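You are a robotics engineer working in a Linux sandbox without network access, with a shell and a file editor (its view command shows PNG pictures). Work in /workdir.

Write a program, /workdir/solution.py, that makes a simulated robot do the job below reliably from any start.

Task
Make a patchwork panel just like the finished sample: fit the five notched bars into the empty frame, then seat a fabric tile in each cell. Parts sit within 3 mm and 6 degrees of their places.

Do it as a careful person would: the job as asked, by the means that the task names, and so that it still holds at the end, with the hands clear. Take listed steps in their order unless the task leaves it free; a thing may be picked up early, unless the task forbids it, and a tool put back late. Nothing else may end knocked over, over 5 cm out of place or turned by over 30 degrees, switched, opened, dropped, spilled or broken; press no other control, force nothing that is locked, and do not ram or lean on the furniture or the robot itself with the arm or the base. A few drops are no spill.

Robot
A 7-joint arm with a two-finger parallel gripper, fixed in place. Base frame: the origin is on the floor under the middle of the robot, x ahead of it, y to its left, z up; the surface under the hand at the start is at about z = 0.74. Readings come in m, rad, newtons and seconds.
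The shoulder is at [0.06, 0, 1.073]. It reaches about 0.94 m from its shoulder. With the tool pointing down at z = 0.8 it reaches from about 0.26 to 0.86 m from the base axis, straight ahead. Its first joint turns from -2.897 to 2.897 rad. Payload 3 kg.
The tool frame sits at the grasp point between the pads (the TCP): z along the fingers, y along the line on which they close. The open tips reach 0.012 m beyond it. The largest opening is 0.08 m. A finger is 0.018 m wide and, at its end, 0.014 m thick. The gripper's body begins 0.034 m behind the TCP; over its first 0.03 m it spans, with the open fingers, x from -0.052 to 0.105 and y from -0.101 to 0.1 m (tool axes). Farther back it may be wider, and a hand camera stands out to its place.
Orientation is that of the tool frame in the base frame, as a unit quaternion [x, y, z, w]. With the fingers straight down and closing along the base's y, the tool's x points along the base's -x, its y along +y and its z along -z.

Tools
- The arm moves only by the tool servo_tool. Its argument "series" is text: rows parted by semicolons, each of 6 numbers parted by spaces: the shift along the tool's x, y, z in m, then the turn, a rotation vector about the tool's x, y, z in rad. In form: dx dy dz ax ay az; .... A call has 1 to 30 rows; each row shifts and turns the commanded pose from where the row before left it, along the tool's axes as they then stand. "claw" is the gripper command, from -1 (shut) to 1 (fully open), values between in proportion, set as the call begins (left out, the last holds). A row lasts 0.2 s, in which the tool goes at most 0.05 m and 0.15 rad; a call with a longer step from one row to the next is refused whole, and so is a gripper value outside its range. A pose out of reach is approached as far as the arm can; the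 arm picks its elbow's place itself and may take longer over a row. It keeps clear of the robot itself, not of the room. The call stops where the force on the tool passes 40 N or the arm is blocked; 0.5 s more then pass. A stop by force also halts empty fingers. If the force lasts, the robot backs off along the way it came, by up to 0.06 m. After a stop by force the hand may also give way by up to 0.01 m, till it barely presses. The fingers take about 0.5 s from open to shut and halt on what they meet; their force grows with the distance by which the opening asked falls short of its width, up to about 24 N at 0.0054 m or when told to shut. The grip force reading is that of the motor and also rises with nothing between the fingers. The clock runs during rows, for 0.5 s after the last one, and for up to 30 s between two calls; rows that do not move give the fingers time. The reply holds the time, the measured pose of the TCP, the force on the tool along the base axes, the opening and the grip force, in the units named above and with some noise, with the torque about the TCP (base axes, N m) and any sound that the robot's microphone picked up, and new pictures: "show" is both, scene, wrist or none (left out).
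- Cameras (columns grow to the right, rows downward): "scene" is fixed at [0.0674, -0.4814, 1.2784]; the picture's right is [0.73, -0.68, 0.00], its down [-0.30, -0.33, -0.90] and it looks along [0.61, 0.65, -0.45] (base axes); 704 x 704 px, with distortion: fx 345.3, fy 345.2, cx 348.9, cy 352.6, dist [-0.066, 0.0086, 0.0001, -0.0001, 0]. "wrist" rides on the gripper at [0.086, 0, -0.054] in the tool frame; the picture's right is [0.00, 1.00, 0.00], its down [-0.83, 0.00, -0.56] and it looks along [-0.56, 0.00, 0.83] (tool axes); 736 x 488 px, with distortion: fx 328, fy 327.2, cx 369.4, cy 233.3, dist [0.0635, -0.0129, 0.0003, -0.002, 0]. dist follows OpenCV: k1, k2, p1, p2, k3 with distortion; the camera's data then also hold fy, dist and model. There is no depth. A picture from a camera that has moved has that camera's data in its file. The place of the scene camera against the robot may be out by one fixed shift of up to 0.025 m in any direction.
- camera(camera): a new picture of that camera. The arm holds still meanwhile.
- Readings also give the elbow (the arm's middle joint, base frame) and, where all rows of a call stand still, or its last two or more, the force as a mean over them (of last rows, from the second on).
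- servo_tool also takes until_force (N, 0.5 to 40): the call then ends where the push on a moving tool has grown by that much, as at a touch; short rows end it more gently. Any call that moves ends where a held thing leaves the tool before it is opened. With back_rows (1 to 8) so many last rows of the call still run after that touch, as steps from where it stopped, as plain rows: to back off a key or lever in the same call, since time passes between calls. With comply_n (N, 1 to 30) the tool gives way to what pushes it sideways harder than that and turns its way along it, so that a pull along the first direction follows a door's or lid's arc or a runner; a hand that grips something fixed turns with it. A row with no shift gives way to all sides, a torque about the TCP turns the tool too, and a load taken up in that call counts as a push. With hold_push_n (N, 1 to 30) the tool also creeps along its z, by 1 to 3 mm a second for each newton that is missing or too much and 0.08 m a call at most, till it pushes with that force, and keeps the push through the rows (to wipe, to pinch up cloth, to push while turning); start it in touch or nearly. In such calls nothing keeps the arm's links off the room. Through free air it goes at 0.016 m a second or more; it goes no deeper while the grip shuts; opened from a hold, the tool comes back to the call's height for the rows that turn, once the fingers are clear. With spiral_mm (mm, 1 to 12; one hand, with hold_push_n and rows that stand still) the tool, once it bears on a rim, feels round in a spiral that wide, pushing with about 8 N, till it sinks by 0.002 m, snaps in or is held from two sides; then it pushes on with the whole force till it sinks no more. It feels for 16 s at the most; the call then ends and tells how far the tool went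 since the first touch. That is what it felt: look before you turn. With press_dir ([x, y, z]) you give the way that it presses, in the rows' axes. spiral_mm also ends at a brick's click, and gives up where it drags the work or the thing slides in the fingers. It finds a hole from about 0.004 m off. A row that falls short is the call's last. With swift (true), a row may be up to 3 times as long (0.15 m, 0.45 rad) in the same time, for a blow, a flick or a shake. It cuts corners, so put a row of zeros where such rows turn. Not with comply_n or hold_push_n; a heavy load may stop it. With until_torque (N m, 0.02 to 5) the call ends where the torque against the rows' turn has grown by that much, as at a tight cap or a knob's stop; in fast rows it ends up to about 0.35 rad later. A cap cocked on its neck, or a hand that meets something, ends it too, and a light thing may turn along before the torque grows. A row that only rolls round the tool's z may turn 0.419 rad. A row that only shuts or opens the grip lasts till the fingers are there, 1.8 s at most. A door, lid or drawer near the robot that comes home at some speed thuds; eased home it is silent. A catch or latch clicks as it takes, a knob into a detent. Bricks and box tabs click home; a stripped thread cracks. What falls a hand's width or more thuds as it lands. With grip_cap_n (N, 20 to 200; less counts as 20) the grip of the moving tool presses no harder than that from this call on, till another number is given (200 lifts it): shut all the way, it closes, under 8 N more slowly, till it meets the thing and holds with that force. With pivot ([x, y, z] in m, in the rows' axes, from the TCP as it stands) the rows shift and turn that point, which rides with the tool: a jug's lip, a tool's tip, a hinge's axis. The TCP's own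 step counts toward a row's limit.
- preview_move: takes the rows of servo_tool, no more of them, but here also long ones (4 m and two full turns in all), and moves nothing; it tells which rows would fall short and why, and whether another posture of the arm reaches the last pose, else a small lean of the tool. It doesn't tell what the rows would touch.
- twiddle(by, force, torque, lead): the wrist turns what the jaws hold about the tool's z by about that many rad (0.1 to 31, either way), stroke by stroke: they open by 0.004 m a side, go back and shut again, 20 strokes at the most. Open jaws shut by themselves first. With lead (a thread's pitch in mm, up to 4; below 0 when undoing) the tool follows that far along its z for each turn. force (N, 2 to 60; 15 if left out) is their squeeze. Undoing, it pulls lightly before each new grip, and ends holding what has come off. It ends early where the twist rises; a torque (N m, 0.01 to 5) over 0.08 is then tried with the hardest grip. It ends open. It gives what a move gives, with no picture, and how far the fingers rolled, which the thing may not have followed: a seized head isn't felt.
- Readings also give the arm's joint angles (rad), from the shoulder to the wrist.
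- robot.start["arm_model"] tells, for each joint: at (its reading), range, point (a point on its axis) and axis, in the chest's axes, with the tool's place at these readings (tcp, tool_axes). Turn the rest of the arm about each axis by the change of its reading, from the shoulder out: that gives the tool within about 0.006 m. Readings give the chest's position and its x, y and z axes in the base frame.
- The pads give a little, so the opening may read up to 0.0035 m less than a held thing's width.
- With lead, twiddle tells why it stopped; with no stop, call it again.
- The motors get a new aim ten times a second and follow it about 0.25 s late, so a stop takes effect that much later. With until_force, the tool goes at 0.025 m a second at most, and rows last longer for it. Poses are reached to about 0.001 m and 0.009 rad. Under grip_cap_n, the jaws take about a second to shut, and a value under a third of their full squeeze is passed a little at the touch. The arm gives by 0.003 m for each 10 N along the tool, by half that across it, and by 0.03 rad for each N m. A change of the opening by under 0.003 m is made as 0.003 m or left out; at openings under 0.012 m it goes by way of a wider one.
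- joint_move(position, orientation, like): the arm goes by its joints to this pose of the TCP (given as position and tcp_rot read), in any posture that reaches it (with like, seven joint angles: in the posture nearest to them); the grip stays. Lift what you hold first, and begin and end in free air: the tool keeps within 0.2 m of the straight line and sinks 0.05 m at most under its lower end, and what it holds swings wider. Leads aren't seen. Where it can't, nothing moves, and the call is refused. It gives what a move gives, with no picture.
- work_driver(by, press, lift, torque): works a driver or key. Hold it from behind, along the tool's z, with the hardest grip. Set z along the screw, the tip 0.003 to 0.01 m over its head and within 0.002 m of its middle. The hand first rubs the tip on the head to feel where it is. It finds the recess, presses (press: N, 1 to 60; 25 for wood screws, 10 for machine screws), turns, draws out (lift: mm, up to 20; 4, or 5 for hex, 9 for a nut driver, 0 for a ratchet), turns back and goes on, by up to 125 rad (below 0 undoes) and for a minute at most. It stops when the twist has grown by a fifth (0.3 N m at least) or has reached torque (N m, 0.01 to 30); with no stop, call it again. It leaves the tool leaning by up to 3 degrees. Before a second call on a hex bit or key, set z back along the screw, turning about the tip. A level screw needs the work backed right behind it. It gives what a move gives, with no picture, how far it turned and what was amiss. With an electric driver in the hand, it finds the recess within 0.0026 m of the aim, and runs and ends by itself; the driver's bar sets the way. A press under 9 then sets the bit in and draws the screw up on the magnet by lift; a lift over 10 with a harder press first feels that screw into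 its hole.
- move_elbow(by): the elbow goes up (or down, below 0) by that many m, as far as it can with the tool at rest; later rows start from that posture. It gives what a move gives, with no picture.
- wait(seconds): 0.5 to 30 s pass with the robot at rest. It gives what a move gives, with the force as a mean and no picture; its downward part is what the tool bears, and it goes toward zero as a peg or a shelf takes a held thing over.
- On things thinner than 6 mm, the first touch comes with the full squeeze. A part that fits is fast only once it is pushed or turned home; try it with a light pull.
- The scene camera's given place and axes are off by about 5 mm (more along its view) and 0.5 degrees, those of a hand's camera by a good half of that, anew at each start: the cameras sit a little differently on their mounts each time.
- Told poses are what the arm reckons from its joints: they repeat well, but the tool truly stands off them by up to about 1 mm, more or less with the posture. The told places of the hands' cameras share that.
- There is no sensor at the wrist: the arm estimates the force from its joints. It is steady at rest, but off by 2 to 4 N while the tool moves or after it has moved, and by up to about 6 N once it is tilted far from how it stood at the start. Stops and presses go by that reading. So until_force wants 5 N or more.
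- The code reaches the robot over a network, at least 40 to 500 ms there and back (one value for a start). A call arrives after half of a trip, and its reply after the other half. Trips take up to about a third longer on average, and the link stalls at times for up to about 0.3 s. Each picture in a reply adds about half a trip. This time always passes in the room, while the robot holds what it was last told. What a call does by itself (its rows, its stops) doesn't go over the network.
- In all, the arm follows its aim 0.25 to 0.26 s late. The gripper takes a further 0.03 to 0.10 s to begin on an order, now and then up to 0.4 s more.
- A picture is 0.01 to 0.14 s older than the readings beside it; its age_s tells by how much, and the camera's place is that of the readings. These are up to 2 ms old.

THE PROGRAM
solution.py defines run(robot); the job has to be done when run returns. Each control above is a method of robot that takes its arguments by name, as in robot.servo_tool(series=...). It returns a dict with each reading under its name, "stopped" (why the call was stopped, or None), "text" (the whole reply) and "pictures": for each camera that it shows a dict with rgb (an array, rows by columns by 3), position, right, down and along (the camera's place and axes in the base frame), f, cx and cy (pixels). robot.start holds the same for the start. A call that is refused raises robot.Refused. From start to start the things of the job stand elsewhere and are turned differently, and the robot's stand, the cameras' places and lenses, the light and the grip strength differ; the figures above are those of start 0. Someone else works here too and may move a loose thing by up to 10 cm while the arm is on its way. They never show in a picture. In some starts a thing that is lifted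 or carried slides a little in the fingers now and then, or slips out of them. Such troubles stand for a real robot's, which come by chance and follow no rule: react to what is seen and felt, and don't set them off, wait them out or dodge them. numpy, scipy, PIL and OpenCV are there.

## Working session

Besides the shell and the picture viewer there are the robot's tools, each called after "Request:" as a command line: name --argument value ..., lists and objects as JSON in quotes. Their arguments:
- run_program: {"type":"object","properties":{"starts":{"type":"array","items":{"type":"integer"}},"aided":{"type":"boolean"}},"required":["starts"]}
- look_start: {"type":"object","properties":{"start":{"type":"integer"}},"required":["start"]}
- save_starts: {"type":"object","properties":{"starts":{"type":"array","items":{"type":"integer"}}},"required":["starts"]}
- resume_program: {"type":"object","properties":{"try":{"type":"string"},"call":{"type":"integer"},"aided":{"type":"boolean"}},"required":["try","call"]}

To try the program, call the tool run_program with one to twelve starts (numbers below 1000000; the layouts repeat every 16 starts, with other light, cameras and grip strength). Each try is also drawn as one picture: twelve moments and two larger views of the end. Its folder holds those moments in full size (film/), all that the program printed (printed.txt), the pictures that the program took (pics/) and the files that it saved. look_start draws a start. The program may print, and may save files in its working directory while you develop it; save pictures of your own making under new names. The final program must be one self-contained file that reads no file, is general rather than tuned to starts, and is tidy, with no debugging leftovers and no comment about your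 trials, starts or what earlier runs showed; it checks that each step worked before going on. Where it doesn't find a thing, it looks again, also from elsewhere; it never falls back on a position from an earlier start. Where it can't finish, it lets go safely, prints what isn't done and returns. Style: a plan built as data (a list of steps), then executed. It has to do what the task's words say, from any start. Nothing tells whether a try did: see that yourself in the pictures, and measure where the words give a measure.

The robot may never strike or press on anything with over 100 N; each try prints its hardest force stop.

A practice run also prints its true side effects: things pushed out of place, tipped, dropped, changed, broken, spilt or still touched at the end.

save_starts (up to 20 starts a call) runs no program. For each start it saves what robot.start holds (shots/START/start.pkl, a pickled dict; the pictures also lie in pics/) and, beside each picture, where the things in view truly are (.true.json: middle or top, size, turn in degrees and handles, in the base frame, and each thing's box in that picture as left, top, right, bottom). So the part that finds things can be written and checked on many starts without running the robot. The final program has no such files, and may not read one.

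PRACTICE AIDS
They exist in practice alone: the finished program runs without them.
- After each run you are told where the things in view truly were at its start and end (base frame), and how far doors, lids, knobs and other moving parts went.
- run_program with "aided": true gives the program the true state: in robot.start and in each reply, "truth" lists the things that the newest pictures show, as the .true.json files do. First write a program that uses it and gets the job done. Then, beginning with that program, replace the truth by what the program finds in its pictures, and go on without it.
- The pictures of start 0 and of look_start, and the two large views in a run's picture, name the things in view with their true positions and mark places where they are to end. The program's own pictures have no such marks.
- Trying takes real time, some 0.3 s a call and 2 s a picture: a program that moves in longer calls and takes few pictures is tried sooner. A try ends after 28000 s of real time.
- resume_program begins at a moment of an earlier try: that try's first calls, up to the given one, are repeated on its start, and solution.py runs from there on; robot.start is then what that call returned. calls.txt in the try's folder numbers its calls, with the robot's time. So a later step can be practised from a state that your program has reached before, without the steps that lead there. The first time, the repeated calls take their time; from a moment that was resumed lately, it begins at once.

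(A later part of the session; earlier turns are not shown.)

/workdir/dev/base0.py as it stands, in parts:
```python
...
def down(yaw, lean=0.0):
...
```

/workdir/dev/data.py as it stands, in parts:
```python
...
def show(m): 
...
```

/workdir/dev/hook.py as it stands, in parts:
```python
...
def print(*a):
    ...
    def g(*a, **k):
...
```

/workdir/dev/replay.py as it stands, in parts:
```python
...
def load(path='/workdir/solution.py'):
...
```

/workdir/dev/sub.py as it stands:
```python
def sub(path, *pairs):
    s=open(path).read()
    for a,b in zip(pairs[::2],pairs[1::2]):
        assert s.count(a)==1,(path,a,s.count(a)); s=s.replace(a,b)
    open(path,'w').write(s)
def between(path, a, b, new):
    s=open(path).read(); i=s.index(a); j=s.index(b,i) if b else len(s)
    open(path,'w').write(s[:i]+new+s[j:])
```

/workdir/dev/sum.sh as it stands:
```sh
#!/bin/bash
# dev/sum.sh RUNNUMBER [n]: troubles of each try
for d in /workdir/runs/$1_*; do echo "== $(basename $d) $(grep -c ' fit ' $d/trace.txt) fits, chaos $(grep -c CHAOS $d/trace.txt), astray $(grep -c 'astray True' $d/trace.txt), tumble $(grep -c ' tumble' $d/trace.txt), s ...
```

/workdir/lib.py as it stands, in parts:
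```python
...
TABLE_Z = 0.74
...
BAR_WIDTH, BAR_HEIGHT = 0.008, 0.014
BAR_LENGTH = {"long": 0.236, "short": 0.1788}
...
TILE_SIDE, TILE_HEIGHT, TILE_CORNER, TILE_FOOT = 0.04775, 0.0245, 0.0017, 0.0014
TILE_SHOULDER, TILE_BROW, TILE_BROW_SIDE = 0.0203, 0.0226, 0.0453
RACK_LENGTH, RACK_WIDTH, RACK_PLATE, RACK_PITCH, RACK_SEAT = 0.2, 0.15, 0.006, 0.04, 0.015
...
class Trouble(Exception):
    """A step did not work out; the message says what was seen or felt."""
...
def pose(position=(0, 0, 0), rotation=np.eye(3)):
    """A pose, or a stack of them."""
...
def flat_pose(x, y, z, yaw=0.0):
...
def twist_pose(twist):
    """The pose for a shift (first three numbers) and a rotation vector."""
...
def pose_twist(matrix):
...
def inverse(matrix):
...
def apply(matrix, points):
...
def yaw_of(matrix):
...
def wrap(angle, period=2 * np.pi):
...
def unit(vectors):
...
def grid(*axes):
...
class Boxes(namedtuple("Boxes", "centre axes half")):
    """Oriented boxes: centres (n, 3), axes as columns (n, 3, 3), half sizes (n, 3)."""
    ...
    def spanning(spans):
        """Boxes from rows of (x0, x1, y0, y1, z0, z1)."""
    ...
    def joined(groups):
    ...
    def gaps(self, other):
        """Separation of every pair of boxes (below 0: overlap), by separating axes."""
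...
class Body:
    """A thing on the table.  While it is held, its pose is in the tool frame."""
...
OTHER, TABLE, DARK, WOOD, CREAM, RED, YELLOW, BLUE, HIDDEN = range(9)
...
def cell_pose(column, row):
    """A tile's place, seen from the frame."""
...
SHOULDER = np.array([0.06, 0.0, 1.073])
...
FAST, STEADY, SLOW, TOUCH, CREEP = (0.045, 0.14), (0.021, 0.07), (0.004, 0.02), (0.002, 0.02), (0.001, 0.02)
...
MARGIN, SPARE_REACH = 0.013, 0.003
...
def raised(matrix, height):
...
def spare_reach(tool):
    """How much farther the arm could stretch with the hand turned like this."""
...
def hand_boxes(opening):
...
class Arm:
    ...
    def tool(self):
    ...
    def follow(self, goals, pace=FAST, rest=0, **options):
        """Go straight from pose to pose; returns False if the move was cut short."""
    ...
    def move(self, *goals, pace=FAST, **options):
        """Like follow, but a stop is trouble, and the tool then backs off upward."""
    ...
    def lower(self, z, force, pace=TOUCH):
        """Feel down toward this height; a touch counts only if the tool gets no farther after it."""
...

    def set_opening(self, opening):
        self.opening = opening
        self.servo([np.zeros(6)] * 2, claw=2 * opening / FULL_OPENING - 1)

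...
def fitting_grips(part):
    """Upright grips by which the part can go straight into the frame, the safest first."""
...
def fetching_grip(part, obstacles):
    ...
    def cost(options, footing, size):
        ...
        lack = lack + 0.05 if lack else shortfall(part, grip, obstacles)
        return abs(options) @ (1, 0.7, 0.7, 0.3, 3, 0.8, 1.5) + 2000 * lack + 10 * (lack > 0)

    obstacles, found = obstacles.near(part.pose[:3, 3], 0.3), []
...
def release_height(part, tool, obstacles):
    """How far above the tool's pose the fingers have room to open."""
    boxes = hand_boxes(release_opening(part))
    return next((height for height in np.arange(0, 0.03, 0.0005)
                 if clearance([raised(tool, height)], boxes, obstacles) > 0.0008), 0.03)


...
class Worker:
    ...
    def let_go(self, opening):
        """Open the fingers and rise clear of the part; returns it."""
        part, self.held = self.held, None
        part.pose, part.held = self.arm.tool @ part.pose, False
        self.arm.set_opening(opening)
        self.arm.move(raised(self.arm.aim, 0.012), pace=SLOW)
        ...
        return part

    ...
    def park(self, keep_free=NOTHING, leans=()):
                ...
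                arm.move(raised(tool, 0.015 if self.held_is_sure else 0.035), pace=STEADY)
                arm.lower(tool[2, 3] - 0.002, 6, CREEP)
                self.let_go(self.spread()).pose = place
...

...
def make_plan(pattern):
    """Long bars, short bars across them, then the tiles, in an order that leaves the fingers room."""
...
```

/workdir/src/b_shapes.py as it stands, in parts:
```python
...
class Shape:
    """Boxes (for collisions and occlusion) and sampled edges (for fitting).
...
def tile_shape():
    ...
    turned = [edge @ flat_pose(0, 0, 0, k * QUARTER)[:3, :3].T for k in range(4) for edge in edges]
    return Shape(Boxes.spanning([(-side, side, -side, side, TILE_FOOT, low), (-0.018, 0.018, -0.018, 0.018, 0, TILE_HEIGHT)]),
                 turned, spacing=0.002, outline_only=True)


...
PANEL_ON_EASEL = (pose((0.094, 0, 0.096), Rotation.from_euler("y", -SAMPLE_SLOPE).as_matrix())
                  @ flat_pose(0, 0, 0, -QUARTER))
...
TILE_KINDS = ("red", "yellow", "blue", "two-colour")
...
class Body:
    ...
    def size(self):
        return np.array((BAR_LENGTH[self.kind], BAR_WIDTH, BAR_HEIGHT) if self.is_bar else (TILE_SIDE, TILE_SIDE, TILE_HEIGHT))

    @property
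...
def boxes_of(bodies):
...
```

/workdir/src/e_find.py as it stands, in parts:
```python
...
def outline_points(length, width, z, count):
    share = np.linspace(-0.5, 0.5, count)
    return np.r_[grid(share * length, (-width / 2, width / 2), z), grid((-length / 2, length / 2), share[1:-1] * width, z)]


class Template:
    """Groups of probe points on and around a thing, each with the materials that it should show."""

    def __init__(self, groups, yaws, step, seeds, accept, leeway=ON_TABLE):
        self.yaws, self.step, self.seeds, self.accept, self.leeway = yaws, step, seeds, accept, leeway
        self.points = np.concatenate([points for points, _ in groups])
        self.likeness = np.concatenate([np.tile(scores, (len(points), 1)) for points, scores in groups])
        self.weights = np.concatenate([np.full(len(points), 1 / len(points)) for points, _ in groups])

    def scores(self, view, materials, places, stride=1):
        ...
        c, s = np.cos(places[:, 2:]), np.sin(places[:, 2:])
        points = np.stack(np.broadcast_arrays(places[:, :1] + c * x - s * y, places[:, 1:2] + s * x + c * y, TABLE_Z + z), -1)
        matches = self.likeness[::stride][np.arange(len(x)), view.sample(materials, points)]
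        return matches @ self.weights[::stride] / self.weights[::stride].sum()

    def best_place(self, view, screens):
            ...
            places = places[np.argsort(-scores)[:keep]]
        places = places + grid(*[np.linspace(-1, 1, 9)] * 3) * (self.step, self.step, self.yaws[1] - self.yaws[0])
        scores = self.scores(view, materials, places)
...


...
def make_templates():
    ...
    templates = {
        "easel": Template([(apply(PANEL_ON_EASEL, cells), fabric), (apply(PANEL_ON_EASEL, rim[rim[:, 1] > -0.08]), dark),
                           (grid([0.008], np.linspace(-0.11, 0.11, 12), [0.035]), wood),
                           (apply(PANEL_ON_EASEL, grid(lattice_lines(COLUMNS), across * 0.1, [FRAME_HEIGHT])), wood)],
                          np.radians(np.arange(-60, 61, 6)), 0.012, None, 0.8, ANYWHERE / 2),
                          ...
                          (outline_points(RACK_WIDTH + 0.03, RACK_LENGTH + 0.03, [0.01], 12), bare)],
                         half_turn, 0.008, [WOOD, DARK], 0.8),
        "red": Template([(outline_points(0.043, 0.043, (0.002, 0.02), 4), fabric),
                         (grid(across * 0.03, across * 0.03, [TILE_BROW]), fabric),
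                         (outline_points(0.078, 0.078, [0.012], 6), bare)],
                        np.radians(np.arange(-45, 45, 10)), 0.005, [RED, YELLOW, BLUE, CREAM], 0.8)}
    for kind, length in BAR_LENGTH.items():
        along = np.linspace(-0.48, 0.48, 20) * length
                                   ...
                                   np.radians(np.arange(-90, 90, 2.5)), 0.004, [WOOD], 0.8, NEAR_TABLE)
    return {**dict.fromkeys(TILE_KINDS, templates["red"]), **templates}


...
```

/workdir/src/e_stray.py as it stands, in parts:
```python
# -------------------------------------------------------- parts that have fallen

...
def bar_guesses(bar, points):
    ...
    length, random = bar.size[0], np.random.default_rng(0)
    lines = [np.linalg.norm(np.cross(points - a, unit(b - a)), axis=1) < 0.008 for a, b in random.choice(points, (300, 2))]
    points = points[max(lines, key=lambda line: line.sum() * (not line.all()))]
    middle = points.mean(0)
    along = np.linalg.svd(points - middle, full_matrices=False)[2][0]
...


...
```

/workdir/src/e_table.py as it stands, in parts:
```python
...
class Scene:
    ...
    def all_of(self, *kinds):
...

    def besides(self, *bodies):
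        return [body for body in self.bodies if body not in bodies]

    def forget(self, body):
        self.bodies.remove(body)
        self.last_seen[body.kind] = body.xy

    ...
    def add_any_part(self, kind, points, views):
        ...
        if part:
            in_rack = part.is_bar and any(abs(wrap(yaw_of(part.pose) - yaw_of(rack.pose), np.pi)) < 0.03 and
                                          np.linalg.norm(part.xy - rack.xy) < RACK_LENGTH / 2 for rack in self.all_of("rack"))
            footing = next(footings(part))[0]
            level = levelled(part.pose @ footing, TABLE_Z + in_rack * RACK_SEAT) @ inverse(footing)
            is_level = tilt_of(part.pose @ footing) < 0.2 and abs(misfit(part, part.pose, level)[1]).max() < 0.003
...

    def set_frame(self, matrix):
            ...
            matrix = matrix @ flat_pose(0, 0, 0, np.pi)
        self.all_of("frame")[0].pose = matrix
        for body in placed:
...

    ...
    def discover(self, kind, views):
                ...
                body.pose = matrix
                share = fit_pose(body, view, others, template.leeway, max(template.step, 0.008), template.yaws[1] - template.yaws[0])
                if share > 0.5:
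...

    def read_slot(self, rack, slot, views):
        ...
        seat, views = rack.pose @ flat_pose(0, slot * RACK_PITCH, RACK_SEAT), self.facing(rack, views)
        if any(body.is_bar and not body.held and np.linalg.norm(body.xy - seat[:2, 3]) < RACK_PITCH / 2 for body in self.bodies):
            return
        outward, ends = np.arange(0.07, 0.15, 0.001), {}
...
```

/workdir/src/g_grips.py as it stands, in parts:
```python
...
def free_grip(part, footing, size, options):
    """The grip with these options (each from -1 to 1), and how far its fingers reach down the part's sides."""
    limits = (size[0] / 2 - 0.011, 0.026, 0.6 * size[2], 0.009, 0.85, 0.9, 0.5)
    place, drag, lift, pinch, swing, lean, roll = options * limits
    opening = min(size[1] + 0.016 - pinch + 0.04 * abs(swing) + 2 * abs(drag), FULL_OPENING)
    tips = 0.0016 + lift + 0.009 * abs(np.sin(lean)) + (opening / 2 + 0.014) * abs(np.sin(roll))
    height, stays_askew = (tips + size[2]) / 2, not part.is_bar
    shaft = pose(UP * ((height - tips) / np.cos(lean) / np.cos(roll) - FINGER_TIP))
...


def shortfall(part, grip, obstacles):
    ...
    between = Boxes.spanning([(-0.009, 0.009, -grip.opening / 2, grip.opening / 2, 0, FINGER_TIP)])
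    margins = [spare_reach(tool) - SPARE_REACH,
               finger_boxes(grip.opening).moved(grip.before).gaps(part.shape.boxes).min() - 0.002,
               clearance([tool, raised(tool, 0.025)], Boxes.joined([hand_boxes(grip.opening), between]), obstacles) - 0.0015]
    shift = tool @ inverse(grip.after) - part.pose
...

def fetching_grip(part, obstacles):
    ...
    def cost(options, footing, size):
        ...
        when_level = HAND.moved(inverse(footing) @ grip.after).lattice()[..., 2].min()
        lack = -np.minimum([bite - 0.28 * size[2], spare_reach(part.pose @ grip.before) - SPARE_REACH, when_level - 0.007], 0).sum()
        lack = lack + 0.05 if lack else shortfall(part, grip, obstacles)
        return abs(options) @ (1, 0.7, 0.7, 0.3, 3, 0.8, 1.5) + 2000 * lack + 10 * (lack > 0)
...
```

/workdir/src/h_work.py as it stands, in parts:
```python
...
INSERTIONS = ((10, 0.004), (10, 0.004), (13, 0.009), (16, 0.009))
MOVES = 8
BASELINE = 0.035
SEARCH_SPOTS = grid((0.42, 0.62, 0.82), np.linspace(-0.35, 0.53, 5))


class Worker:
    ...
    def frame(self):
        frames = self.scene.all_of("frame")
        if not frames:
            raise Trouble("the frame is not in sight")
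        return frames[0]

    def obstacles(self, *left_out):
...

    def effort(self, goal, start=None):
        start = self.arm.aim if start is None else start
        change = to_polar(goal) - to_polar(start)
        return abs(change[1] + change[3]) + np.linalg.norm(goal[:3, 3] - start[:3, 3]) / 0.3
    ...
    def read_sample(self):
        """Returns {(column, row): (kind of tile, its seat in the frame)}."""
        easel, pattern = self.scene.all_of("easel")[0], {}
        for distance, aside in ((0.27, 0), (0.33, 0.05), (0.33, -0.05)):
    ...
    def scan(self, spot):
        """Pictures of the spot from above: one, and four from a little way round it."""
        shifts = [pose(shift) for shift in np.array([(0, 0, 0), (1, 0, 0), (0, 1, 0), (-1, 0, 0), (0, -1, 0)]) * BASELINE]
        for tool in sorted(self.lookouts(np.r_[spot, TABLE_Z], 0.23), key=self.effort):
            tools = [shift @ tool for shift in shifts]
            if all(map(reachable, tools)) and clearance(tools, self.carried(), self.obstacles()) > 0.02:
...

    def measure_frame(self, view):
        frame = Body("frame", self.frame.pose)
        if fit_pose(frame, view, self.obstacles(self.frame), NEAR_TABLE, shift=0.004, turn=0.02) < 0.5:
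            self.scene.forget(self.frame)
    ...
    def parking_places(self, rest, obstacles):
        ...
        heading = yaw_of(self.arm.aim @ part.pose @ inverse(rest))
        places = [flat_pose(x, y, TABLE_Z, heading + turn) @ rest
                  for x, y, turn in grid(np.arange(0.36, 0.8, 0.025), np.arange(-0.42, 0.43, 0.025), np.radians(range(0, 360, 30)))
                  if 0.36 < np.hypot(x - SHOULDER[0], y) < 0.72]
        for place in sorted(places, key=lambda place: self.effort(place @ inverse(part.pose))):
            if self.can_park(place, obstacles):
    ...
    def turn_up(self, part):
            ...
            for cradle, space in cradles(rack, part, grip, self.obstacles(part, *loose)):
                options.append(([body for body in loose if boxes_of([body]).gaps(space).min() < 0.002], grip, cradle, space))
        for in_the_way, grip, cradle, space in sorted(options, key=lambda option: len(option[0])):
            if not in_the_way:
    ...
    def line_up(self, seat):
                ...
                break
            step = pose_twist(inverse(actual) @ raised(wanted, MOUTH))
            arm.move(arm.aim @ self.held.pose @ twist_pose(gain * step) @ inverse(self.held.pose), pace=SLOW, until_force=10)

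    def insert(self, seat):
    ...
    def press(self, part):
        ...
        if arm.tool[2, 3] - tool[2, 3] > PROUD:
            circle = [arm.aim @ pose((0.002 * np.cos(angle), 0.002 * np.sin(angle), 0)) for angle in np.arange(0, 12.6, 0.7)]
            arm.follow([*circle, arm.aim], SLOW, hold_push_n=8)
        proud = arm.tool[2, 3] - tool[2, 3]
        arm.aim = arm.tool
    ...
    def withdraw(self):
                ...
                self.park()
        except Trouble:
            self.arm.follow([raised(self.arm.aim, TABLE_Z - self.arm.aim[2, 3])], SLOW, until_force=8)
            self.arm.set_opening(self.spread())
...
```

```bash
cd /workdir && python3 - <<'E'
import sys; sys.path.insert(0,'dev')
from sub import *
sub('src/b_shapes.py',
"""    return Shape(Boxes.spanning([(-side, side, -side, side, TILE_FOOT, low), (-0.018, 0.018, -0.018, 0.018, 0, TILE_HEIGHT)]),
                 turned, spacing=0.002, outline_only=True)
""", """    spans = [(-side, side, -side, side, TILE_FOOT, low), (-0.018, 0.018, -0.018, 0.018, 0, TILE_HEIGHT)]
    return Shape(Boxes.spanning(spans), turned, spacing=0.002, outline_only=True)
""",
"""        return np.array((BAR_LENGTH[self.kind], BAR_WIDTH, BAR_HEIGHT) if self.is_bar else (TILE_SIDE, TILE_SIDE, TILE_HEIGHT))
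""", """        if self.is_bar:
            return np.array([BAR_LENGTH[self.kind], BAR_WIDTH, BAR_HEIGHT])
        return np.array([TILE_SIDE, TILE_SIDE, TILE_HEIGHT])
""")
sub('src/e_find.py',
"""    return np.r_[grid(share * length, (-width / 2, width / 2), z), grid((-length / 2, length / 2), share[1:-1] * width, z)]
""", """    return np.r_[grid(share * length, (-width / 2, width / 2), z),
                 grid((-length / 2, length / 2), share[1:-1] * width, z)]
""",
"""        points = np.stack(np.broadcast_arrays(places[:, :1] + c * x - s * y, places[:, 1:2] + s * x + c * y, TABLE_Z + z), -1)
""", """        points = np.stack(np.broadcast_arrays(places[:, :1] + c * x - s * y, places[:, 1:2] + s * x + c * y,
                                              TABLE_Z + z), -1)
""",
"""        "easel": Template([(apply(PANEL_ON_EASEL, cells), fabric), (apply(PANEL_ON_EASEL, rim[rim[:, 1] > -0.08]), dark),
""", """        "easel": Template([(apply(PANEL_ON_EASEL, cells), fabric),
                           (apply(PANEL_ON_EASEL, rim[rim[:, 1] > -0.08]), dark),
""",
"""        "red": Template([(outline_points(0.043, 0.043, (0.002, 0.02), 4), fabric),
                         (grid(across * 0.03, across * 0.03, [TILE_BROW]), fabric),
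                         (outline_points(0.078, 0.078, [0.012], 6), bare)],
                        np.radians(np.arange(-45, 45, 10)), 0.005, [RED, YELLOW, BLUE, CREAM], 0.8)}
""", """    tile = Template([(outline_points(0.043, 0.043, (0.002, 0.02), 4), fabric),
                     (grid(across * 0.03, across * 0.03, [TILE_BROW]), fabric),
                     (outline_points(0.078, 0.078, [0.012], 6), bare)],
                    np.radians(np.arange(-45, 45, 10)), 0.005, [RED, YELLOW, BLUE, CREAM], 0.8)
""",
"half_turn, 0.008, [WOOD, DARK], 0.8),", "half_turn, 0.008, [WOOD, DARK], 0.8)}",
"""    return {**dict.fromkeys(TILE_KINDS, templates["red"]), **templates}""", """    return {**templates, **dict.fromkeys(TILE_KINDS, tile)}""",
'''    """Groups of probe points on and around a thing, each with the materials that it should show."""
''', '''    """Groups of probe points on and around a thing, each with the materials that it should show.

    It is tried at the given yaws and spacing wherever one of the seed
    materials shows, and counts as found from the accepted score on.
    """
''')
sub('src/e_stray.py',
"""    lines = [np.linalg.norm(np.cross(points - a, unit(b - a)), axis=1) < 0.008 for a, b in random.choice(points, (300, 2))]
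""", """    lines = [np.linalg.norm(np.cross(points - a, unit(b - a)), axis=1) < 0.008
             for a, b in random.choice(points, (300, 2))]
""",
"# -------------------------------------------------------- parts that have fallen", "# ---------------------------------------------------- parts that have fallen")
sub('src/e_table.py',
"""            in_rack = part.is_bar and any(abs(wrap(yaw_of(part.pose) - yaw_of(rack.pose), np.pi)) < 0.03 and
                                          np.linalg.norm(part.xy - rack.xy) < RACK_LENGTH / 2 for rack in self.all_of("rack"))
""", """            in_rack = part.is_bar and any(abs(wrap(yaw_of(part.pose) - yaw_of(rack.pose), np.pi)) < 0.03
                                          and np.linalg.norm(part.xy - rack.xy) < RACK_LENGTH / 2
                                          for rack in self.all_of("rack"))
""",
"max(template.step, 0.008), template.yaws[1] - template.yaws[0])", "max(template.step, 0.008), template.yaw_step)",
"""        if any(body.is_bar and not body.held and np.linalg.norm(body.xy - seat[:2, 3]) < RACK_PITCH / 2 for body in self.bodies):
""", """        if any(not bar.held and np.linalg.norm(bar.xy - seat[:2, 3]) < RACK_PITCH / 2
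               for bar in self.all_of(*BAR_LENGTH)):
""",
"""    def besides(self, *bodies):
""", """    def the(self, kind):
        for body in self.all_of(kind):
            return body
        raise Trouble(f"the {kind} is not in sight")

    def besides(self, *bodies):
""",
"""        self.all_of("frame")[0].pose = matrix""", """        self.the("frame").pose = matrix""",
"""    def forget(self, body):
""", '''    def forget(self, body):
        """Stop believing where the body is, so that it will be looked for again."""
''')
sub('src/e_find.py',
"""        self.points = np.concatenate([points for points, _ in groups])
""", """        self.yaw_step = yaws[1] - yaws[0]
        self.points = np.concatenate([points for points, _ in groups])
""",
"(self.step, self.step, self.yaws[1] - self.yaws[0])", "(self.step, self.step, self.yaw_step)")
sub('src/g_grips.py',
"""    margins = [spare_reach(tool) - SPARE_REACH,
""", """    hand = Boxes.joined([hand_boxes(grip.opening), between])
    margins = [spare_reach(tool) - SPARE_REACH,
""",
"Boxes.joined([hand_boxes(grip.opening), between]), obstacles) - 0.0015]", "hand, obstacles) - 0.0015]",
"""        lack = -np.minimum([bite - 0.28 * size[2], spare_reach(part.pose @ grip.before) - SPARE_REACH, when_level - 0.007], 0).sum()
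""", """        margins = [bite - 0.28 * size[2], spare_reach(part.pose @ grip.before) - SPARE_REACH, when_level - 0.007]
        lack = -np.minimum(margins, 0).sum()
""",
'''    """The grip with these options (each from -1 to 1), and how far its fingers reach down the part's sides."""
''', '''    """The grip with these options (each from -1 to 1), and how far its fingers reach down the part's sides.

    The options: where along the part, how far off its middle, how high, how
    narrow an opening, and the hand's swing, lean and roll against the part.
    """
''')
sub('src/h_work.py',
"""BASELINE = 0.035
""", """SCAN_SHIFTS = 0.035 * np.array([(0, 0, 0), (1, 0, 0), (0, 1, 0), (-1, 0, 0), (0, -1, 0)])
""",
"""        shifts = [pose(shift) for shift in np.array([(0, 0, 0), (1, 0, 0), (0, 1, 0), (-1, 0, 0), (0, -1, 0)]) * BASELINE]
""", "",
"tools = [shift @ tool for shift in shifts]", "tools = pose(SCAN_SHIFTS) @ tool",
"""SEARCH_SPOTS = grid((0.42, 0.62, 0.82), np.linspace(-0.35, 0.53, 5))
""", """SEARCH_SPOTS = grid((0.42, 0.62, 0.82), np.linspace(-0.35, 0.53, 5))
PARKING_SPOTS = grid(np.arange(0.36, 0.8, 0.025), np.arange(-0.42, 0.43, 0.025), np.radians(range(0, 360, 30)))
""",
"""        places = [flat_pose(x, y, TABLE_Z, heading + turn) @ rest
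                  for x, y, turn in grid(np.arange(0.36, 0.8, 0.025), np.arange(-0.42, 0.43, 0.025), np.radians(range(0, 360, 30)))
                  if 0.36 < np.hypot(x - SHOULDER[0], y) < 0.72]
""", """        places = [flat_pose(x, y, TABLE_Z, heading + turn) @ rest
                  for x, y, turn in PARKING_SPOTS if 0.36 < np.hypot(x - SHOULDER[0], y) < 0.72]
""",
"""                options.append(([body for body in loose if boxes_of([body]).gaps(space).min() < 0.002], grip, cradle, space))
""", """                in_the_way = [body for body in loose if boxes_of([body]).gaps(space).min() < 0.002]
                options.append((in_the_way, grip, cradle, space))
""",
"""            step = pose_twist(inverse(actual) @ raised(wanted, MOUTH))
            arm.move(arm.aim @ self.held.pose @ twist_pose(gain * step) @ inverse(self.held.pose), pace=SLOW, until_force=10)
""", """            step = twist_pose(gain * pose_twist(inverse(actual) @ raised(wanted, MOUTH)))
            arm.move(arm.aim @ self.held.pose @ step @ inverse(self.held.pose), pace=SLOW, until_force=10)
""",
"""            circle = [arm.aim @ pose((0.002 * np.cos(angle), 0.002 * np.sin(angle), 0)) for angle in np.arange(0, 12.6, 0.7)]
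""", """            circle = [arm.aim @ pose((0.002 * np.cos(angle), 0.002 * np.sin(angle), 0))
                      for angle in np.arange(0, 4 * np.pi, 0.69)]
""",
"""        frames = self.scene.all_of("frame")
        if not frames:
            raise Trouble("the frame is not in sight")
        return frames[0]
""", """        return self.scene.the("frame")
""",
"""self.scene.all_of("easel")[0], {}""", """self.scene.the("easel"), {}""",
"""MOVES = 8
""", """# The most times that parts are handled to get one of them into its seat.
MOVES = 8
# Where to take pictures round a spot, where to look for a lost part, and where (x, y, turn) to set one down.
""",
"""    def effort(self, goal, start=None):
""", '''    def effort(self, goal, start=None):
        """How much turning and shifting it takes to get to this pose."""
''',
"""    def measure_frame(self, view):
""", '''    def measure_frame(self, view):
        """Fit the frame to the picture; returns its pose."""
''',
"""        except Trouble:
            self.arm.follow([raised(self.arm.aim, TABLE_Z""", """        except (Trouble, self.robot.Refused):
            self.arm.follow([raised(self.arm.aim, TABLE_Z""")
E
awk 'length>120 {print FILENAME":"FNR": "$0}' src/*.py; grep -n "BASELINE" src/*.py; dev/build.sh dev/hook.py; python3 -c "import lib; print(len(lib.TEMPLATES), lib.pose(lib.SCAN_SHIFTS).shape)"; sed -n 1,20p src/h_work.py
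```

```text
9 (5, 4, 4)
# ---------------------------------------------------------------------- work

# Poses that show the sample and the whole table: radius, bearing, height, turn, lean.
SURVEY = [(0.47, 38, 1.01, 0, 26), (0.47, 2, 1.01, 0, 26), (0.55, 2, 1.07, 0, -22), (0.47, -34, 1.01, 0, 26),
          (0.67, -32, 1.01, 180, 30), (0.67, -10, 1.01, 180, 30), (0.67, 14, 1.01, 180, 30), (0.67, 38, 1.01, 180, 30)]
# Heights of a part over its seat: just above the lattice, and the most that counts as seated.
MOUTH, PROUD = BAR_HEIGHT + 0.003, 0.003
# Attempts to lower a part in: the force, and the height over its seat at which it may be let go.
INSERTIONS = ((10, 0.004), (10, 0.004), (13, 0.009), (16, 0.009))
# The most times that parts are handled to get one of them into its seat.
MOVES = 8
# Where to take pictures round a spot, where to look for a lost part, and where (x, y, turn) to set one down.
SCAN_SHIFTS = 0.035 * np.array([(0, 0, 0), (1, 0, 0), (0, 1, 0), (-1, 0, 0), (0, -1, 0)])
SEARCH_SPOTS = grid((0.42, 0.62, 0.82), np.linspace(-0.35, 0.53, 5))
PARKING_SPOTS = grid(np.arange(0.36, 0.8, 0.025), np.arange(-0.42, 0.43, 0.025), np.radians(range(0, 360, 30)))


class Worker:
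    """The eye, the arm and what they know of the table."""
```

Request:
run_program --starts '[51,54,56,63]'

```text
start 51: the program ran to its end; ended at 934 s after 516 calls; force stops 2, the hardest at 40 N; side effects: none; picture: runs/033_start51/film.png
truly, at the start (base frame, m): empty panel frame middle [0.663, 0.109, 0.752], turned 0.0 degrees; long lattice bar middle [0.725, 0.366, 0.762], turned -85.0 degrees; long lattice bar middle [0.768, 0.379, 0.747], turned 104.0 degrees; short lattice bar middle [0.645, 0.36, 0.762], turned -85.0 degrees; short lattice bar middle [0.605, 0.357, 0.762], turned -85.0 degrees; short lattice bar middle [0.566, 0.354, 0.762], turned -85.0 degrees; red fabric tile middle [0.668, -0.099, 0.752], turned 33.0 degrees; two-colour fabric tile middle [0.469, -0.072, 0.752], turned 47.0 degrees; two-colour fabric tile middle [0.721, -0.179, 0.752], turned 161.0 degrees; red fabric tile middle [0.836, -0.221, 0.752], turned -159.0 degrees; yellow fabric tile middle [0.476, 0.196, 0.752], turned -105.0 degrees; blue fabric tile middle [0.799, -0.377, 0.752], turned 4.0 degrees; blue fabric tile middle [0.52, 0.526, 0.752], turned -24.0 degrees; yellow fabric tile middle [0.737, -0.29, 0.752], turned 174.0 degrees; red fabric tile middle [0.445, -0.247, 0.752], turned 70.0 degrees; two-colour fabric tile middle [0.555, -0.059, 0.752], turned -134.0 degrees
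truly, at the end (base frame, m):

start 54: the program ran to its end; ended at 1116 s after 576 calls; force stops 0; side effects: none; picture: runs/033_start54/film.png
truly, at the start (base frame, m): empty panel frame middle [0.566, 0.033, 0.752], turned 176.0 degrees; long lattice bar middle [0.859, 0.367, 0.747], turned -74.0 degrees; long lattice bar middle [0.758, 0.367, 0.762], turned -104.0 degrees; short lattice bar middle [0.719, 0.377, 0.762], turned -104.0 degrees; short lattice bar middle [0.68, 0.386, 0.762], turned -104.0 degrees; short lattice bar middle [0.642, 0.396, 0.762], turned -104.0 degrees; red fabric tile middle [0.487, -0.261, 0.752], turned -138.0 degrees; two-colour fabric tile middle [0.661, -0.142, 0.752], turned -81.0 degrees; two-colour fabric tile middle [0.573, -0.326, 0.752], turned -147.0 degrees; red fabric tile middle [0.671, -0.382, 0.752], turned -2.0 degrees; yellow fabric tile middle [0.77, 0.085, 0.752], turned -123.0 degrees; blue fabric tile middle [0.846, -0.208, 0.752], turned -7.0 degrees; blue fabric tile middle [0.68, 0.542, 0.752], turned 25.0 degrees; yellow fabric tile middle [0.7, -0.298, 0.752], turned -95.0 degrees; red fabric tile middle [0.504, -0.15, 0.752], turned -98.0 degrees; two-colour fabric tile middle [0.682, -0.216, 0.752], turned -68.0 degrees
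truly, at the end (base frame, m):

start 56: the program ran to its end; ended at 890 s after 517 calls; force stops 0; side effects: none; picture: runs/033_start56/film.png
truly, at the start (base frame, m): empty panel frame middle [0.634, -0.057, 0.752], turned -91.0 degrees; long lattice bar middle [0.826, 0.26, 0.747], turned -89.0 degrees; long lattice bar middle [0.719, 0.207, 0.762], turned -88.0 degrees; short lattice bar middle [0.679, 0.205, 0.762], turned -88.0 degrees; short lattice bar middle [0.639, 0.204, 0.762], turned -88.0 degrees; short lattice bar middle [0.599, 0.202, 0.762], turned -88.0 degrees; red fabric tile middle [0.407, -0.39, 0.752], turned -41.0 degrees; two-colour fabric tile middle [0.771, -0.431, 0.752], turned 175.0 degrees; two-colour fabric tile middle [0.412, -0.109, 0.752], turned -95.0 degrees; red fabric tile middle [0.64, -0.322, 0.752], turned 104.0 degrees; yellow fabric tile middle [0.424, 0.171, 0.752], turned 70.0 degrees; blue fabric tile middle [0.899, -0.239, 0.752], turned 146.0 degrees; blue fabric tile middle [0.485, 0.349, 0.752], turned -106.0 degrees; yellow fabric tile middle [0.747, -0.277, 0.752], turned -158.0 degrees; red fabric tile middle [0.562, -0.385, 0.752], turned -23.0 degrees; two-colour fabric tile middle [0.385, -0.203, 0.752], turned -81.0 degrees
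truly, at the end (base frame, m): empty panel frame middle [0.634, -0.057, 0.752], turned -91.0 degrees; long lattice bar middle [0.663, -0.058, 0.757], turned -91.0 degrees; long lattice bar middle [0.606, -0.057, 0.757], turned -91.0 degrees; short lattice bar middle [0.633, -0.115, 0.757], turned -1.0 degrees; short lattice bar middle [0.634, -0.057, 0.757], turned -1.0 degrees; short lattice bar middle [0.635, 0.0, 0.757], turned -1.0 degrees; red fabric tile middle [0.694, 0.027, 0.762], turned -2.0 degrees; two-colour fabric tile middle [0.692, -0.03, 0.762], turned -1.0 degrees; two-colour fabric tile middle [0.576, -0.084, 0.762], turned 179.0 degrees; red fabric tile middle [0.689, -0.144, 0.762], turned 89.0 degrees; yellow fabric tile middle [0.637, 0.029, 0.762], turned 88.0 degrees; blue fabric tile middle [0.635, -0.029, 0.762], turned 89.0 degrees; blue fabric tile middle [0.634, -0.086, 0.762], turned -91.0 degrees; yellow fabric tile middle [0.632, -0.143, 0.762], turned 178.0 degrees; red fabric tile middle [0.575, -0.142, 0.762], turned -1.0 degrees; two-colour fabric tile middle [0.69, -0.088, 0.762], turned -92.0 degrees

start 63: the program ran to its end; ended at 929 s after 513 calls; force stops 2, the hardest at 40 N; side effects: none; picture: runs/033_start63/film.png
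truly, at the start (base frame, m): empty panel frame middle [0.739, 0.045, 0.752], turned -74.0 degrees; long lattice bar middle [0.597, 0.436, 0.747], turned -104.0 degrees; long lattice bar middle [0.577, 0.136, 0.747], turned 96.0 degrees; short lattice bar middle [0.842, 0.326, 0.762], turned -118.0 degrees; short lattice bar middle [0.806, 0.345, 0.762], turned -118.0 degrees; short lattice bar middle [0.771, 0.363, 0.762], turned -118.0 degrees; red fabric tile middle [0.557, -0.196, 0.752], turned 136.0 degrees; two-colour fabric tile middle [0.759, -0.162, 0.752], turned -101.0 degrees; two-colour fabric tile middle [0.412, -0.091, 0.752], turned 140.0 degrees; red fabric tile middle [0.548, -0.05, 0.752], turned -72.0 degrees; yellow fabric tile middle [0.396, 0.027, 0.752], turned 36.0 degrees; blue fabric tile middle [0.399, -0.232, 0.752], turned 79.0 degrees; blue fabric tile middle [0.508, 0.04, 0.752], turned 94.0 degrees; yellow fabric tile middle [0.721, -0.398, 0.752], turned -134.0 degrees; red fabric tile middle [0.603, -0.419, 0.752], turned -27.0 degrees; two-colour fabric tile middle [0.761, -0.296, 0.752], turned -12.0 degrees
truly, at the end (base frame, m): empty panel frame middle [0.74, 0.045, 0.752], turned -74.0 degrees; long lattice bar middle [0.768, 0.053, 0.757], turned -74.0 degrees; long lattice bar middle [0.713, 0.037, 0.757], turned 106.0 degrees; short lattice bar middle [0.756, -0.01, 0.757], turned -164.0 degrees; short lattice bar middle [0.74, 0.045, 0.757], turned -164.0 degrees; short lattice bar middle [0.725, 0.1, 0.757], turned -164.0 degrees; red fabric tile middle [0.709, -0.053, 0.762], turned 106.0 degrees; two-colour fabric tile middle [0.677, 0.057, 0.762], turned 106.0 degrees; two-colour fabric tile middle [0.693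, 0.002, 0.762], turned -164.0 degrees; red fabric tile middle [0.772, 0.144, 0.762], turned -74.0 degrees; yellow fabric tile middle [0.717, 0.128, 0.762], turned 16.0 degrees; blue fabric tile middle [0.748, 0.018, 0.762], turned 106.0 degrees; blue fabric tile middle [0.732, 0.072, 0.762], turned 106.0 degrees; yellow fabric tile middle [0.764, -0.038, 0.762], turned -164.0 degrees; red fabric tile middle [0.818, -0.021, 0.762], turned 16.0 degrees; two-colour fabric tile middle [0.787, 0.088, 0.762], turned 16.0 degrees
```

```bash
cd /workdir && dev/sum.sh 033 8; for s in 51 63; do grep -B5 -A3 'passed its' runs/033_start$s/trace.txt | cut -c1-190; python3 - <<E
import pickle
L=pickle.load(open('runs/033_start$s/log.pkl','rb'))
for i,(n,k,r) in enumerate(L):
    if r.get('stopped') and 'passed' in r['stopped']:
        for j in (i-1,i,i+1):
            n,k,r=L[j]; print(j,{a:b for a,b in k.items() if a!='series'},k['series'][:28],k['series'].count(';')+1,r['position'],r['force'],r['torque'],r['gripper_force'],(r['stopped'] or '')[:40])
E
done
```

```text
== 033_start51 17 fits, chaos 0, astray 0, tumble 0, stand 0, survey 1,  516 END clock 934.0 cpu 39
 516 !! The panel is finished.
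== 033_start54 18 fits, chaos 0, astray 0, tumble 0, stand 0, survey 1,  576 END clock 1115.5 cpu 75
  81 !! long bar 2: the fingers did not close on the part
 576 !! The panel is finished.
== 033_start56 17 fits, chaos 0, astray 0, tumble 0, stand 0, survey 1,  517 END clock 889.7 cpu 54
 517 !! The panel is finished.
== 033_start63 18 fits, chaos 0, astray 0, tumble 0, stand 0, survey 1,  513 END clock 928.3 cpu 33
 380 !! red-3,4: the part is not where it was
 513 !! The panel is finished.
 347   pick red(0.835 -0.221 0.740 21) grip([-0. -0. 14.] o64 ypr[ 0. -4. -0.])
 358    measure_held -> 0.94 w47.5 [0.7 0.4 0.6 | -0 2 0]
 358   park
 362    lower -> 1.8
 362    let_go 0.06
 363      STOP stopped in row 1: the force on the tool passed its limit at 40 N (the readings a [0.5, 0.5, 2.0] 0.0634
 365  pick red(0.735 -0.195 0.740 21) grip([ 0.  0. 20.] o64 ypr[0. 0. 0.])
 375   measure_held -> 0.93 w47.2 [0.6 0.3 0.0 | -0 -1 1]
 375  insert
--
 448   pick blue(0.798 -0.377 0.740 4) grip([-0.  0. 15.] o64 ypr[ -0. -12.   0.])
 458    measure_held -> 0.43 w47.5 [0.1 0.4 -0.6 | -0 11 2]
 458   park
 462    lower -> 1.5
 462    let_go 0.06
 463      STOP stopped in row 1: the force on the tool passed its limit at 40 N (the readings a [-0.7, 0.4, 1.5] 0.0634
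 465  pick blue(0.660 -0.370 0.740 4) grip([ 0.  0. 26.] o64 ypr[0. 0. 0.])
 475   measure_held -> 1.00 w46.9 [0.2 0.4 -0.3 | -0 7 0]
 475  insert
362 {'until_force': 6} 0.000071 0.000000 0.000997 0 17 [0.7333, -0.1952, 0.7535] [0.7, 0.8, 4.1] [-0.12, -0.14, 0.17] 39.0 
363 {'claw': 0.5874999999999999} 0.000000 0.000000 0.000000 0 2 [0.7331, -0.1954, 0.7522] [0.5, 0.5, 2.0] [-0.09, -0.21, 0.04] 0.0 stopped in row 1: the force on the tool 
364 {} -0.000282 -0.000002 -0.00399 3 [0.7327, -0.1952, 0.7645] [-0.5, 2.1, 0.1] [-0.12, -0.35, -0.22] 0.0 
462 {'until_force': 6} 0.000223 -0.000003 0.000960  18 [0.6585, -0.371, 0.7556] [-0.5, 0.5, 5.2] [0.09, -0.05, 0.02] 39.4 
463 {'claw': 0.5874999999999999} 0.000000 0.000000 0.000000 0 2 [0.6586, -0.3709, 0.7536] [-0.7, 0.4, 1.5] [-0.06, -0.17, 0.07] 0.0 stopped in row 1: the force on the tool 
464 {} -0.000679 0.000008 -0.002922 4 [0.6586, -0.3709, 0.7651] [-0.7, 0.6, 0.5] [-0.18, -0.15, -0.05] 0.1 
 155   pick short(0.842 0.328 0.755 62) grip([-7. -0. 16.] o25 ypr[  0. -20.  -0.])
 165    measure_held -> 0.90 w7.6 [-0.4 0.2 0.2 | 1 3 -2]
 165   park
 169    lower -> 1.8
 169    let_go 0.02
 170      STOP stopped in row 1: the force on the tool passed its limit at 40 N (the readings a [-0.2, -1.2, 0.8] 0.0194
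 172  pick short(0.685 0.355 0.740 62) grip([-5.  0. 15.] o24 ypr[0. 0. 0.])
 183   measure_held -> 0.99 w7.2 [-0.7 0.2 0.3 | -0 7 -1]
 183  insert
--
 425   sight -> 1.00 0.76 [1.2 -0.1 17.2 | 2 1 -11] hand [-0.2 0.1 0.1 | 1 1 -1] F[-0.5, 0.2, 0.6]
 427   sight -> 1.00 0.67 [0.4 -0.7 17.0 | -5 -3 -3] hand [-0.2 0.1 0.1 | 1 1 -1] F[-1.3, 0.1, -0.2]
 429   sight -> 1.00 0.63 [-0.2 0.2 17.0 | 3 1 -2] hand [-0.2 0.1 0.1 | 1 1 -1] F[-1.2, -1.1, -0.5]
 430   lower -> -0.2
 430   let_go 0.05
 431     STOP stopped in row 1: the force on the tool passed its limit at 40 N (the readings a [-0.9, -0.4, 1.5] 0.0533
 433  press yellow(0.716 0.129 0.750 16)
 436   STOP stopped in row 13: touch [0.3, 0.3, 0.4] 0.0
 437 fit blue
169 {'until_force': 6} 0.000328 0.000002 0.000916 0 17 [0.6818, 0.3493, 0.7556] [1.4, 0.0, 2.0] [0.24, -0.11, 0.1] 35.1 
170 {'claw': -0.41000000000000003} 0.000000 0.000000 0.000000 0 2 [0.6811, 0.3481, 0.755] [-0.2, -1.2, 0.8] [0.15, -0.23, -0.09] 0.1 stopped in row 1: the force on the tool 
171 {} -0.001011 -0.000006 -0.00282 4 [0.681, 0.3482, 0.7672] [0.4, 0.2, -0.9] [0.02, -0.11, -0.02] 0.0 
430 {'until_force': 10} 0.000002 -0.000000 0.001900  5 [0.7174, 0.1292, 0.7767] [0.2, -0.6, 1.3] [-0.01, 0.09, 0.07] 34.9 
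431 {'claw': np.float64(0.33125000000000004)} 0.000000 0.000000 0.000000 0 2 [0.7173, 0.1291, 0.7767] [-0.9, -0.4, 1.5] [0.02, -0.03, 0.06] 0.0 stopped in row 1: the force on the tool 
432 {} -0.000004 0.000000 -0.004000 3 [0.7171, 0.1291, 0.7892] [-0.6, -1.3, -0.9] [0.15, -0.02, -0.02] 0.1 
```

```bash
cd /workdir && grep -h -o 'passed its limit at [0-9]* N' runs/*/trace.txt | sort | uniq -c; grep -B3 'passed its limit' runs/0[23]*/trace.txt | cut -c6-130 | grep -v '^$' | tail -70; ls runs/033_start63; head -5 runs/033_start63/calls.txt
```

```text
     23 passed its limit at 40 N
      4 passed its limit at 43 N
      2 passed its limit at 44 N
025_start19/trace.txt- 372   pick two-colour(0.535 -0.002 0.756 130 tilt44) grip([ 1. -2. 25.] o63 ypr[-90.  16. -10.])
025_start19/trace.txt- 382    measure_held -> 0.97 w48.6 [0.1 1.1 2.0 | -28 -1 -5]
025_start19/trace.txt- 382   park
025_start19/trace.txt: 383    STOP stopped in row 21: the force on the tool passed its limit at 40 N (the readings  [0.4, -1.
025_start19/trace.txt: 383 !! two-colour tile in row 1, column 3: the arm was stopped: stopped in row 21: the force on the to
025_start19/trace.txt- 383 recover
025_start19/trace.txt- 384  take_stock
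025_start19/trace.txt- 384  park
025_start19/trace.txt: 385   STOP stopped in row 5: the force on the tool passed its limit at 40 N (the readings a [0.7, -0.2
025_start19/trace.txt: 385 !! two-colour tile in row 1, column 3: the arm was stopped: stopped in row 5: the force on the too
025_start19/trace.txt- 385 recover
025_start19/trace.txt: 386  STOP stopped in row 1: the force on the tool passed its limit at 40 N (the readings a [-1.4, -1.1
025_start19/trace.txt: 386 !! two-colour tile in row 1, column 3: the arm was stopped: stopped in row 1: the force on the too
025_start19/trace.txt- 386 recover
025_start19/trace.txt: 387  STOP stopped in row 1: the force on the tool passed its limit at 40 N (the readings a [-2.5, 0.4,
025_start19/trace.txt: 387 !! two-colour tile in row 1, column 3: the arm was stopped: stopped in row 1: the force on the too
025_start19/trace.txt- 387 recover
025_start19/trace.txt: 388  STOP stopped in row 1: the force on the tool passed its limit at 40 N (the readings a [1.7, 1.4, 
025_start19/trace.txt: 388 !! two-colour tile in row 1, column 3: the arm was stopped: stopped in row 1: the force on the too
025_start19/trace.txt- 388 recover
025_start19/trace.txt: 389  STOP stopped in row 1: the force on the tool passed its limit at 40 N (the readings a [-0.6, 1.8,
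025_start19/trace.txt: 389 !! two-colour tile in row 1, column 3: the arm was stopped: stopped in row 1: the force on the too
025_start19/trace.txt- 389 !! Stopped: gave up on two-colour tile in row 1, column 3. Not done: two-colour tile in row 1, col
025_start19/trace.txt- 389 withdraw
025_start19/trace.txt- 389  park
025_start19/trace.txt: 390   STOP stopped in row 1: the force on the tool passed its limit at 40 N (the readings a [1.9, 1.9,
025_start19/trace.txt: 391  STOP stopped in row 1: the force on the tool passed its limit at 40 N (the readings a [-2.1, -0.4
025_start19/trace.txt: 392   STOP stopped in row 1: the force on the tool passed its limit at 40 N (the readings a [-1.2, -0.
027_start26/trace.txt-1397   park
027_start26/trace.txt-1401    lower -> 2.2
027_start26/trace.txt-1401    let_go 0.03
027_start26/trace.txt:1402      STOP stopped in row 1: the force on the tool passed its limit at 40 N (the readings a [-0.1, 
032_start47/trace.txt- 140   pick short(0.843 0.326 0.755 62) grip([-17.   1.  16.] o25 ypr[ -0. -16.  -1.])
032_start47/trace.txt- 150    measure_held -> 0.92 w7.4 [-0.4 -0.0 1.0 | 1 0 -0]
032_start47/trace.txt- 150   park
032_start47/trace.txt: 154     STOP stopped in row 9: the force on the tool passed its limit at 40 N (the readings a [-0.9, 2
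033_start51/trace.txt- 358   park
033_start51/trace.txt- 362    lower -> 1.8
033_start51/trace.txt- 362    let_go 0.06
033_start51/trace.txt: 363      STOP stopped in row 1: the force on the tool passed its limit at 40 N (the readings a [0.5, 0
033_start51/trace.txt- 458   park
033_start51/trace.txt- 462    lower -> 1.5
033_start51/trace.txt- 462    let_go 0.06
033_start51/trace.txt: 463      STOP stopped in row 1: the force on the tool passed its limit at 40 N (the readings a [-0.7, 
033_start63/trace.txt- 165   park
033_start63/trace.txt- 169    lower -> 1.8
033_start63/trace.txt- 169    let_go 0.02
033_start63/trace.txt: 170      STOP stopped in row 1: the force on the tool passed its limit at 40 N (the readings a [-0.2, 
033_start63/trace.txt- 429   sight -> 1.00 0.63 [-0.2 0.2 17.0 | 3 1 -2] hand [-0.2 0.1 0.1 | 1 1 -1] F[-1.2, -1.1, -0.5]
033_start63/trace.txt- 430   lower -> -0.2
033_start63/trace.txt- 430   let_go 0.05
033_start63/trace.txt: 431     STOP stopped in row 1: the force on the tool passed its limit at 40 N (the readings a [-0.9, -
calls.txt
film
film.png
log.pkl
pics
printed.txt
solution.py
trace.txt
1 3.9 s servo_tool
2 4.9 s servo_tool
3 8.0 s servo_tool
4 9.1 s move_elbow
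5 10.2 s servo_tool
```

```bash
cd /workdir && python3 - <<'E'
import sys; sys.path.insert(0,'dev')
from sub import *
sub('src/f_arm.py',
"""    def set_opening(self, opening):
""", '''    def unload(self):
        """Raise the aim to where the tool is held up, so that it does not spring down when the fingers open."""
        height = self.tool[2, 3] - self.aim[2, 3]
        if height > 0.0005:
            self.move(raised(self.aim, height), pace=SLOW)

    def set_opening(self, opening):
''')
sub('src/h_work.py',
"""        part, self.held = self.held, None
        part.pose, part.held = self.arm.tool @ part.pose, False
""", """        self.arm.unload()
        part, self.held = self.held, None
        part.pose, part.held = self.arm.tool @ part.pose, False
""",
"arm.lower(tool[2, 3] - 0.002, 6, CREEP)", "arm.lower(tool[2, 3] - 0.0015, 6, CREEP)")
sub('src/g_grips.py',
"""        return abs(options) @ (1, 0.7, 0.7, 0.3, 3, 0.8, 1.5) + 2000 * lack + 10 * (lack > 0)
""", """        awkwardness = abs(options - (0, 0, 0.25, 0, 0, 0, 0)) @ (1, 0.7, 0.7, 0.3, 3, 0.8, 1.5)
        return awkwardness + 2000 * lack + 10 * (lack > 0)
""",
'''    """How far above the tool's pose the fingers have room to open."""
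''', '''    """How far above the tool's pose the fingers have room to open; high up a narrower margin has to do."""
''',
"obstacles) > 0.0008), 0.03)", "obstacles) > (0.0018 if height < 0.01 else 0.0008)), 0.03)")
E
awk 'length>120 {print FILENAME":"FNR": "$0}' src/*.py; dev/build.sh dev/hook.py; python3 - <<'E'
from lib import *
# release heights through the plan
fr=Body('frame',flat_pose(.6,0,TABLE_Z)); bodies=[fr]
pat={c:('red',cell_pose(*c)) for c in itertools.product(range(4),range(3))}
for st in make_plan(pat):
    p=Body(st.kind,fr.pose@st.seat); ob=boxes_of(bodies)
    print(st.name,[[round(1000*release_height(p,p.pose@g.after,ob),1) for g in gs[:2]] for gs in list(fitting_grips(p))[::2]])
    bodies.append(p)
E
```

```text
long bar 1 [[np.float64(0.0), np.float64(0.0)]]
long bar 2 [[np.float64(0.0), np.float64(0.0)]]
short bar 1 [[np.float64(0.0), np.float64(0.0)]]
short bar 2 [[np.float64(0.0), np.float64(0.0)]]
short bar 3 [[np.float64(0.0), np.float64(0.0)]]
red tile in row 1, column 1 [[np.float64(8.0), np.float64(8.0)], [np.float64(1.5), np.float64(1.5)]]
red tile in row 3, column 1 [[np.float64(8.0), np.float64(8.0)], [np.float64(1.5), np.float64(1.5)]]
red tile in row 1, column 3 [[np.float64(8.0), np.float64(8.0)], [np.float64(1.5), np.float64(1.5)]]
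red tile in row 3, column 3 [[np.float64(8.0), np.float64(8.0)], [np.float64(1.5), np.float64(1.5)]]
red tile in row 1, column 2 [[np.float64(8.0), np.float64(17.5)], [np.float64(1.5), np.float64(11.0)]]
red tile in row 3, column 2 [[np.float64(8.0), np.float64(17.5)], [np.float64(1.5), np.float64(11.0)]]
red tile in row 1, column 4 [[np.float64(8.0), np.float64(17.5)], [np.float64(1.5), np.float64(11.0)]]
red tile in row 3, column 4 [[np.float64(8.0), np.float64(17.5)], [np.float64(1.5), np.float64(11.0)]]
red tile in row 2, column 1 [[np.float64(17.5), np.float64(8.0)], [np.float64(11.0), np.float64(1.5)]]
red tile in row 2, column 3 [[np.float64(17.5), np.float64(8.0)], [np.float64(11.0), np.float64(1.5)]]
red tile in row 2, column 2 [[np.float64(17.5), np.float64(17.5)], [np.float64(11.0), np.float64(11.0)]]
red tile in row 2, column 4 [[np.float64(17.5), np.float64(17.5)], [np.float64(11.0), np.float64(11.0)]]
```

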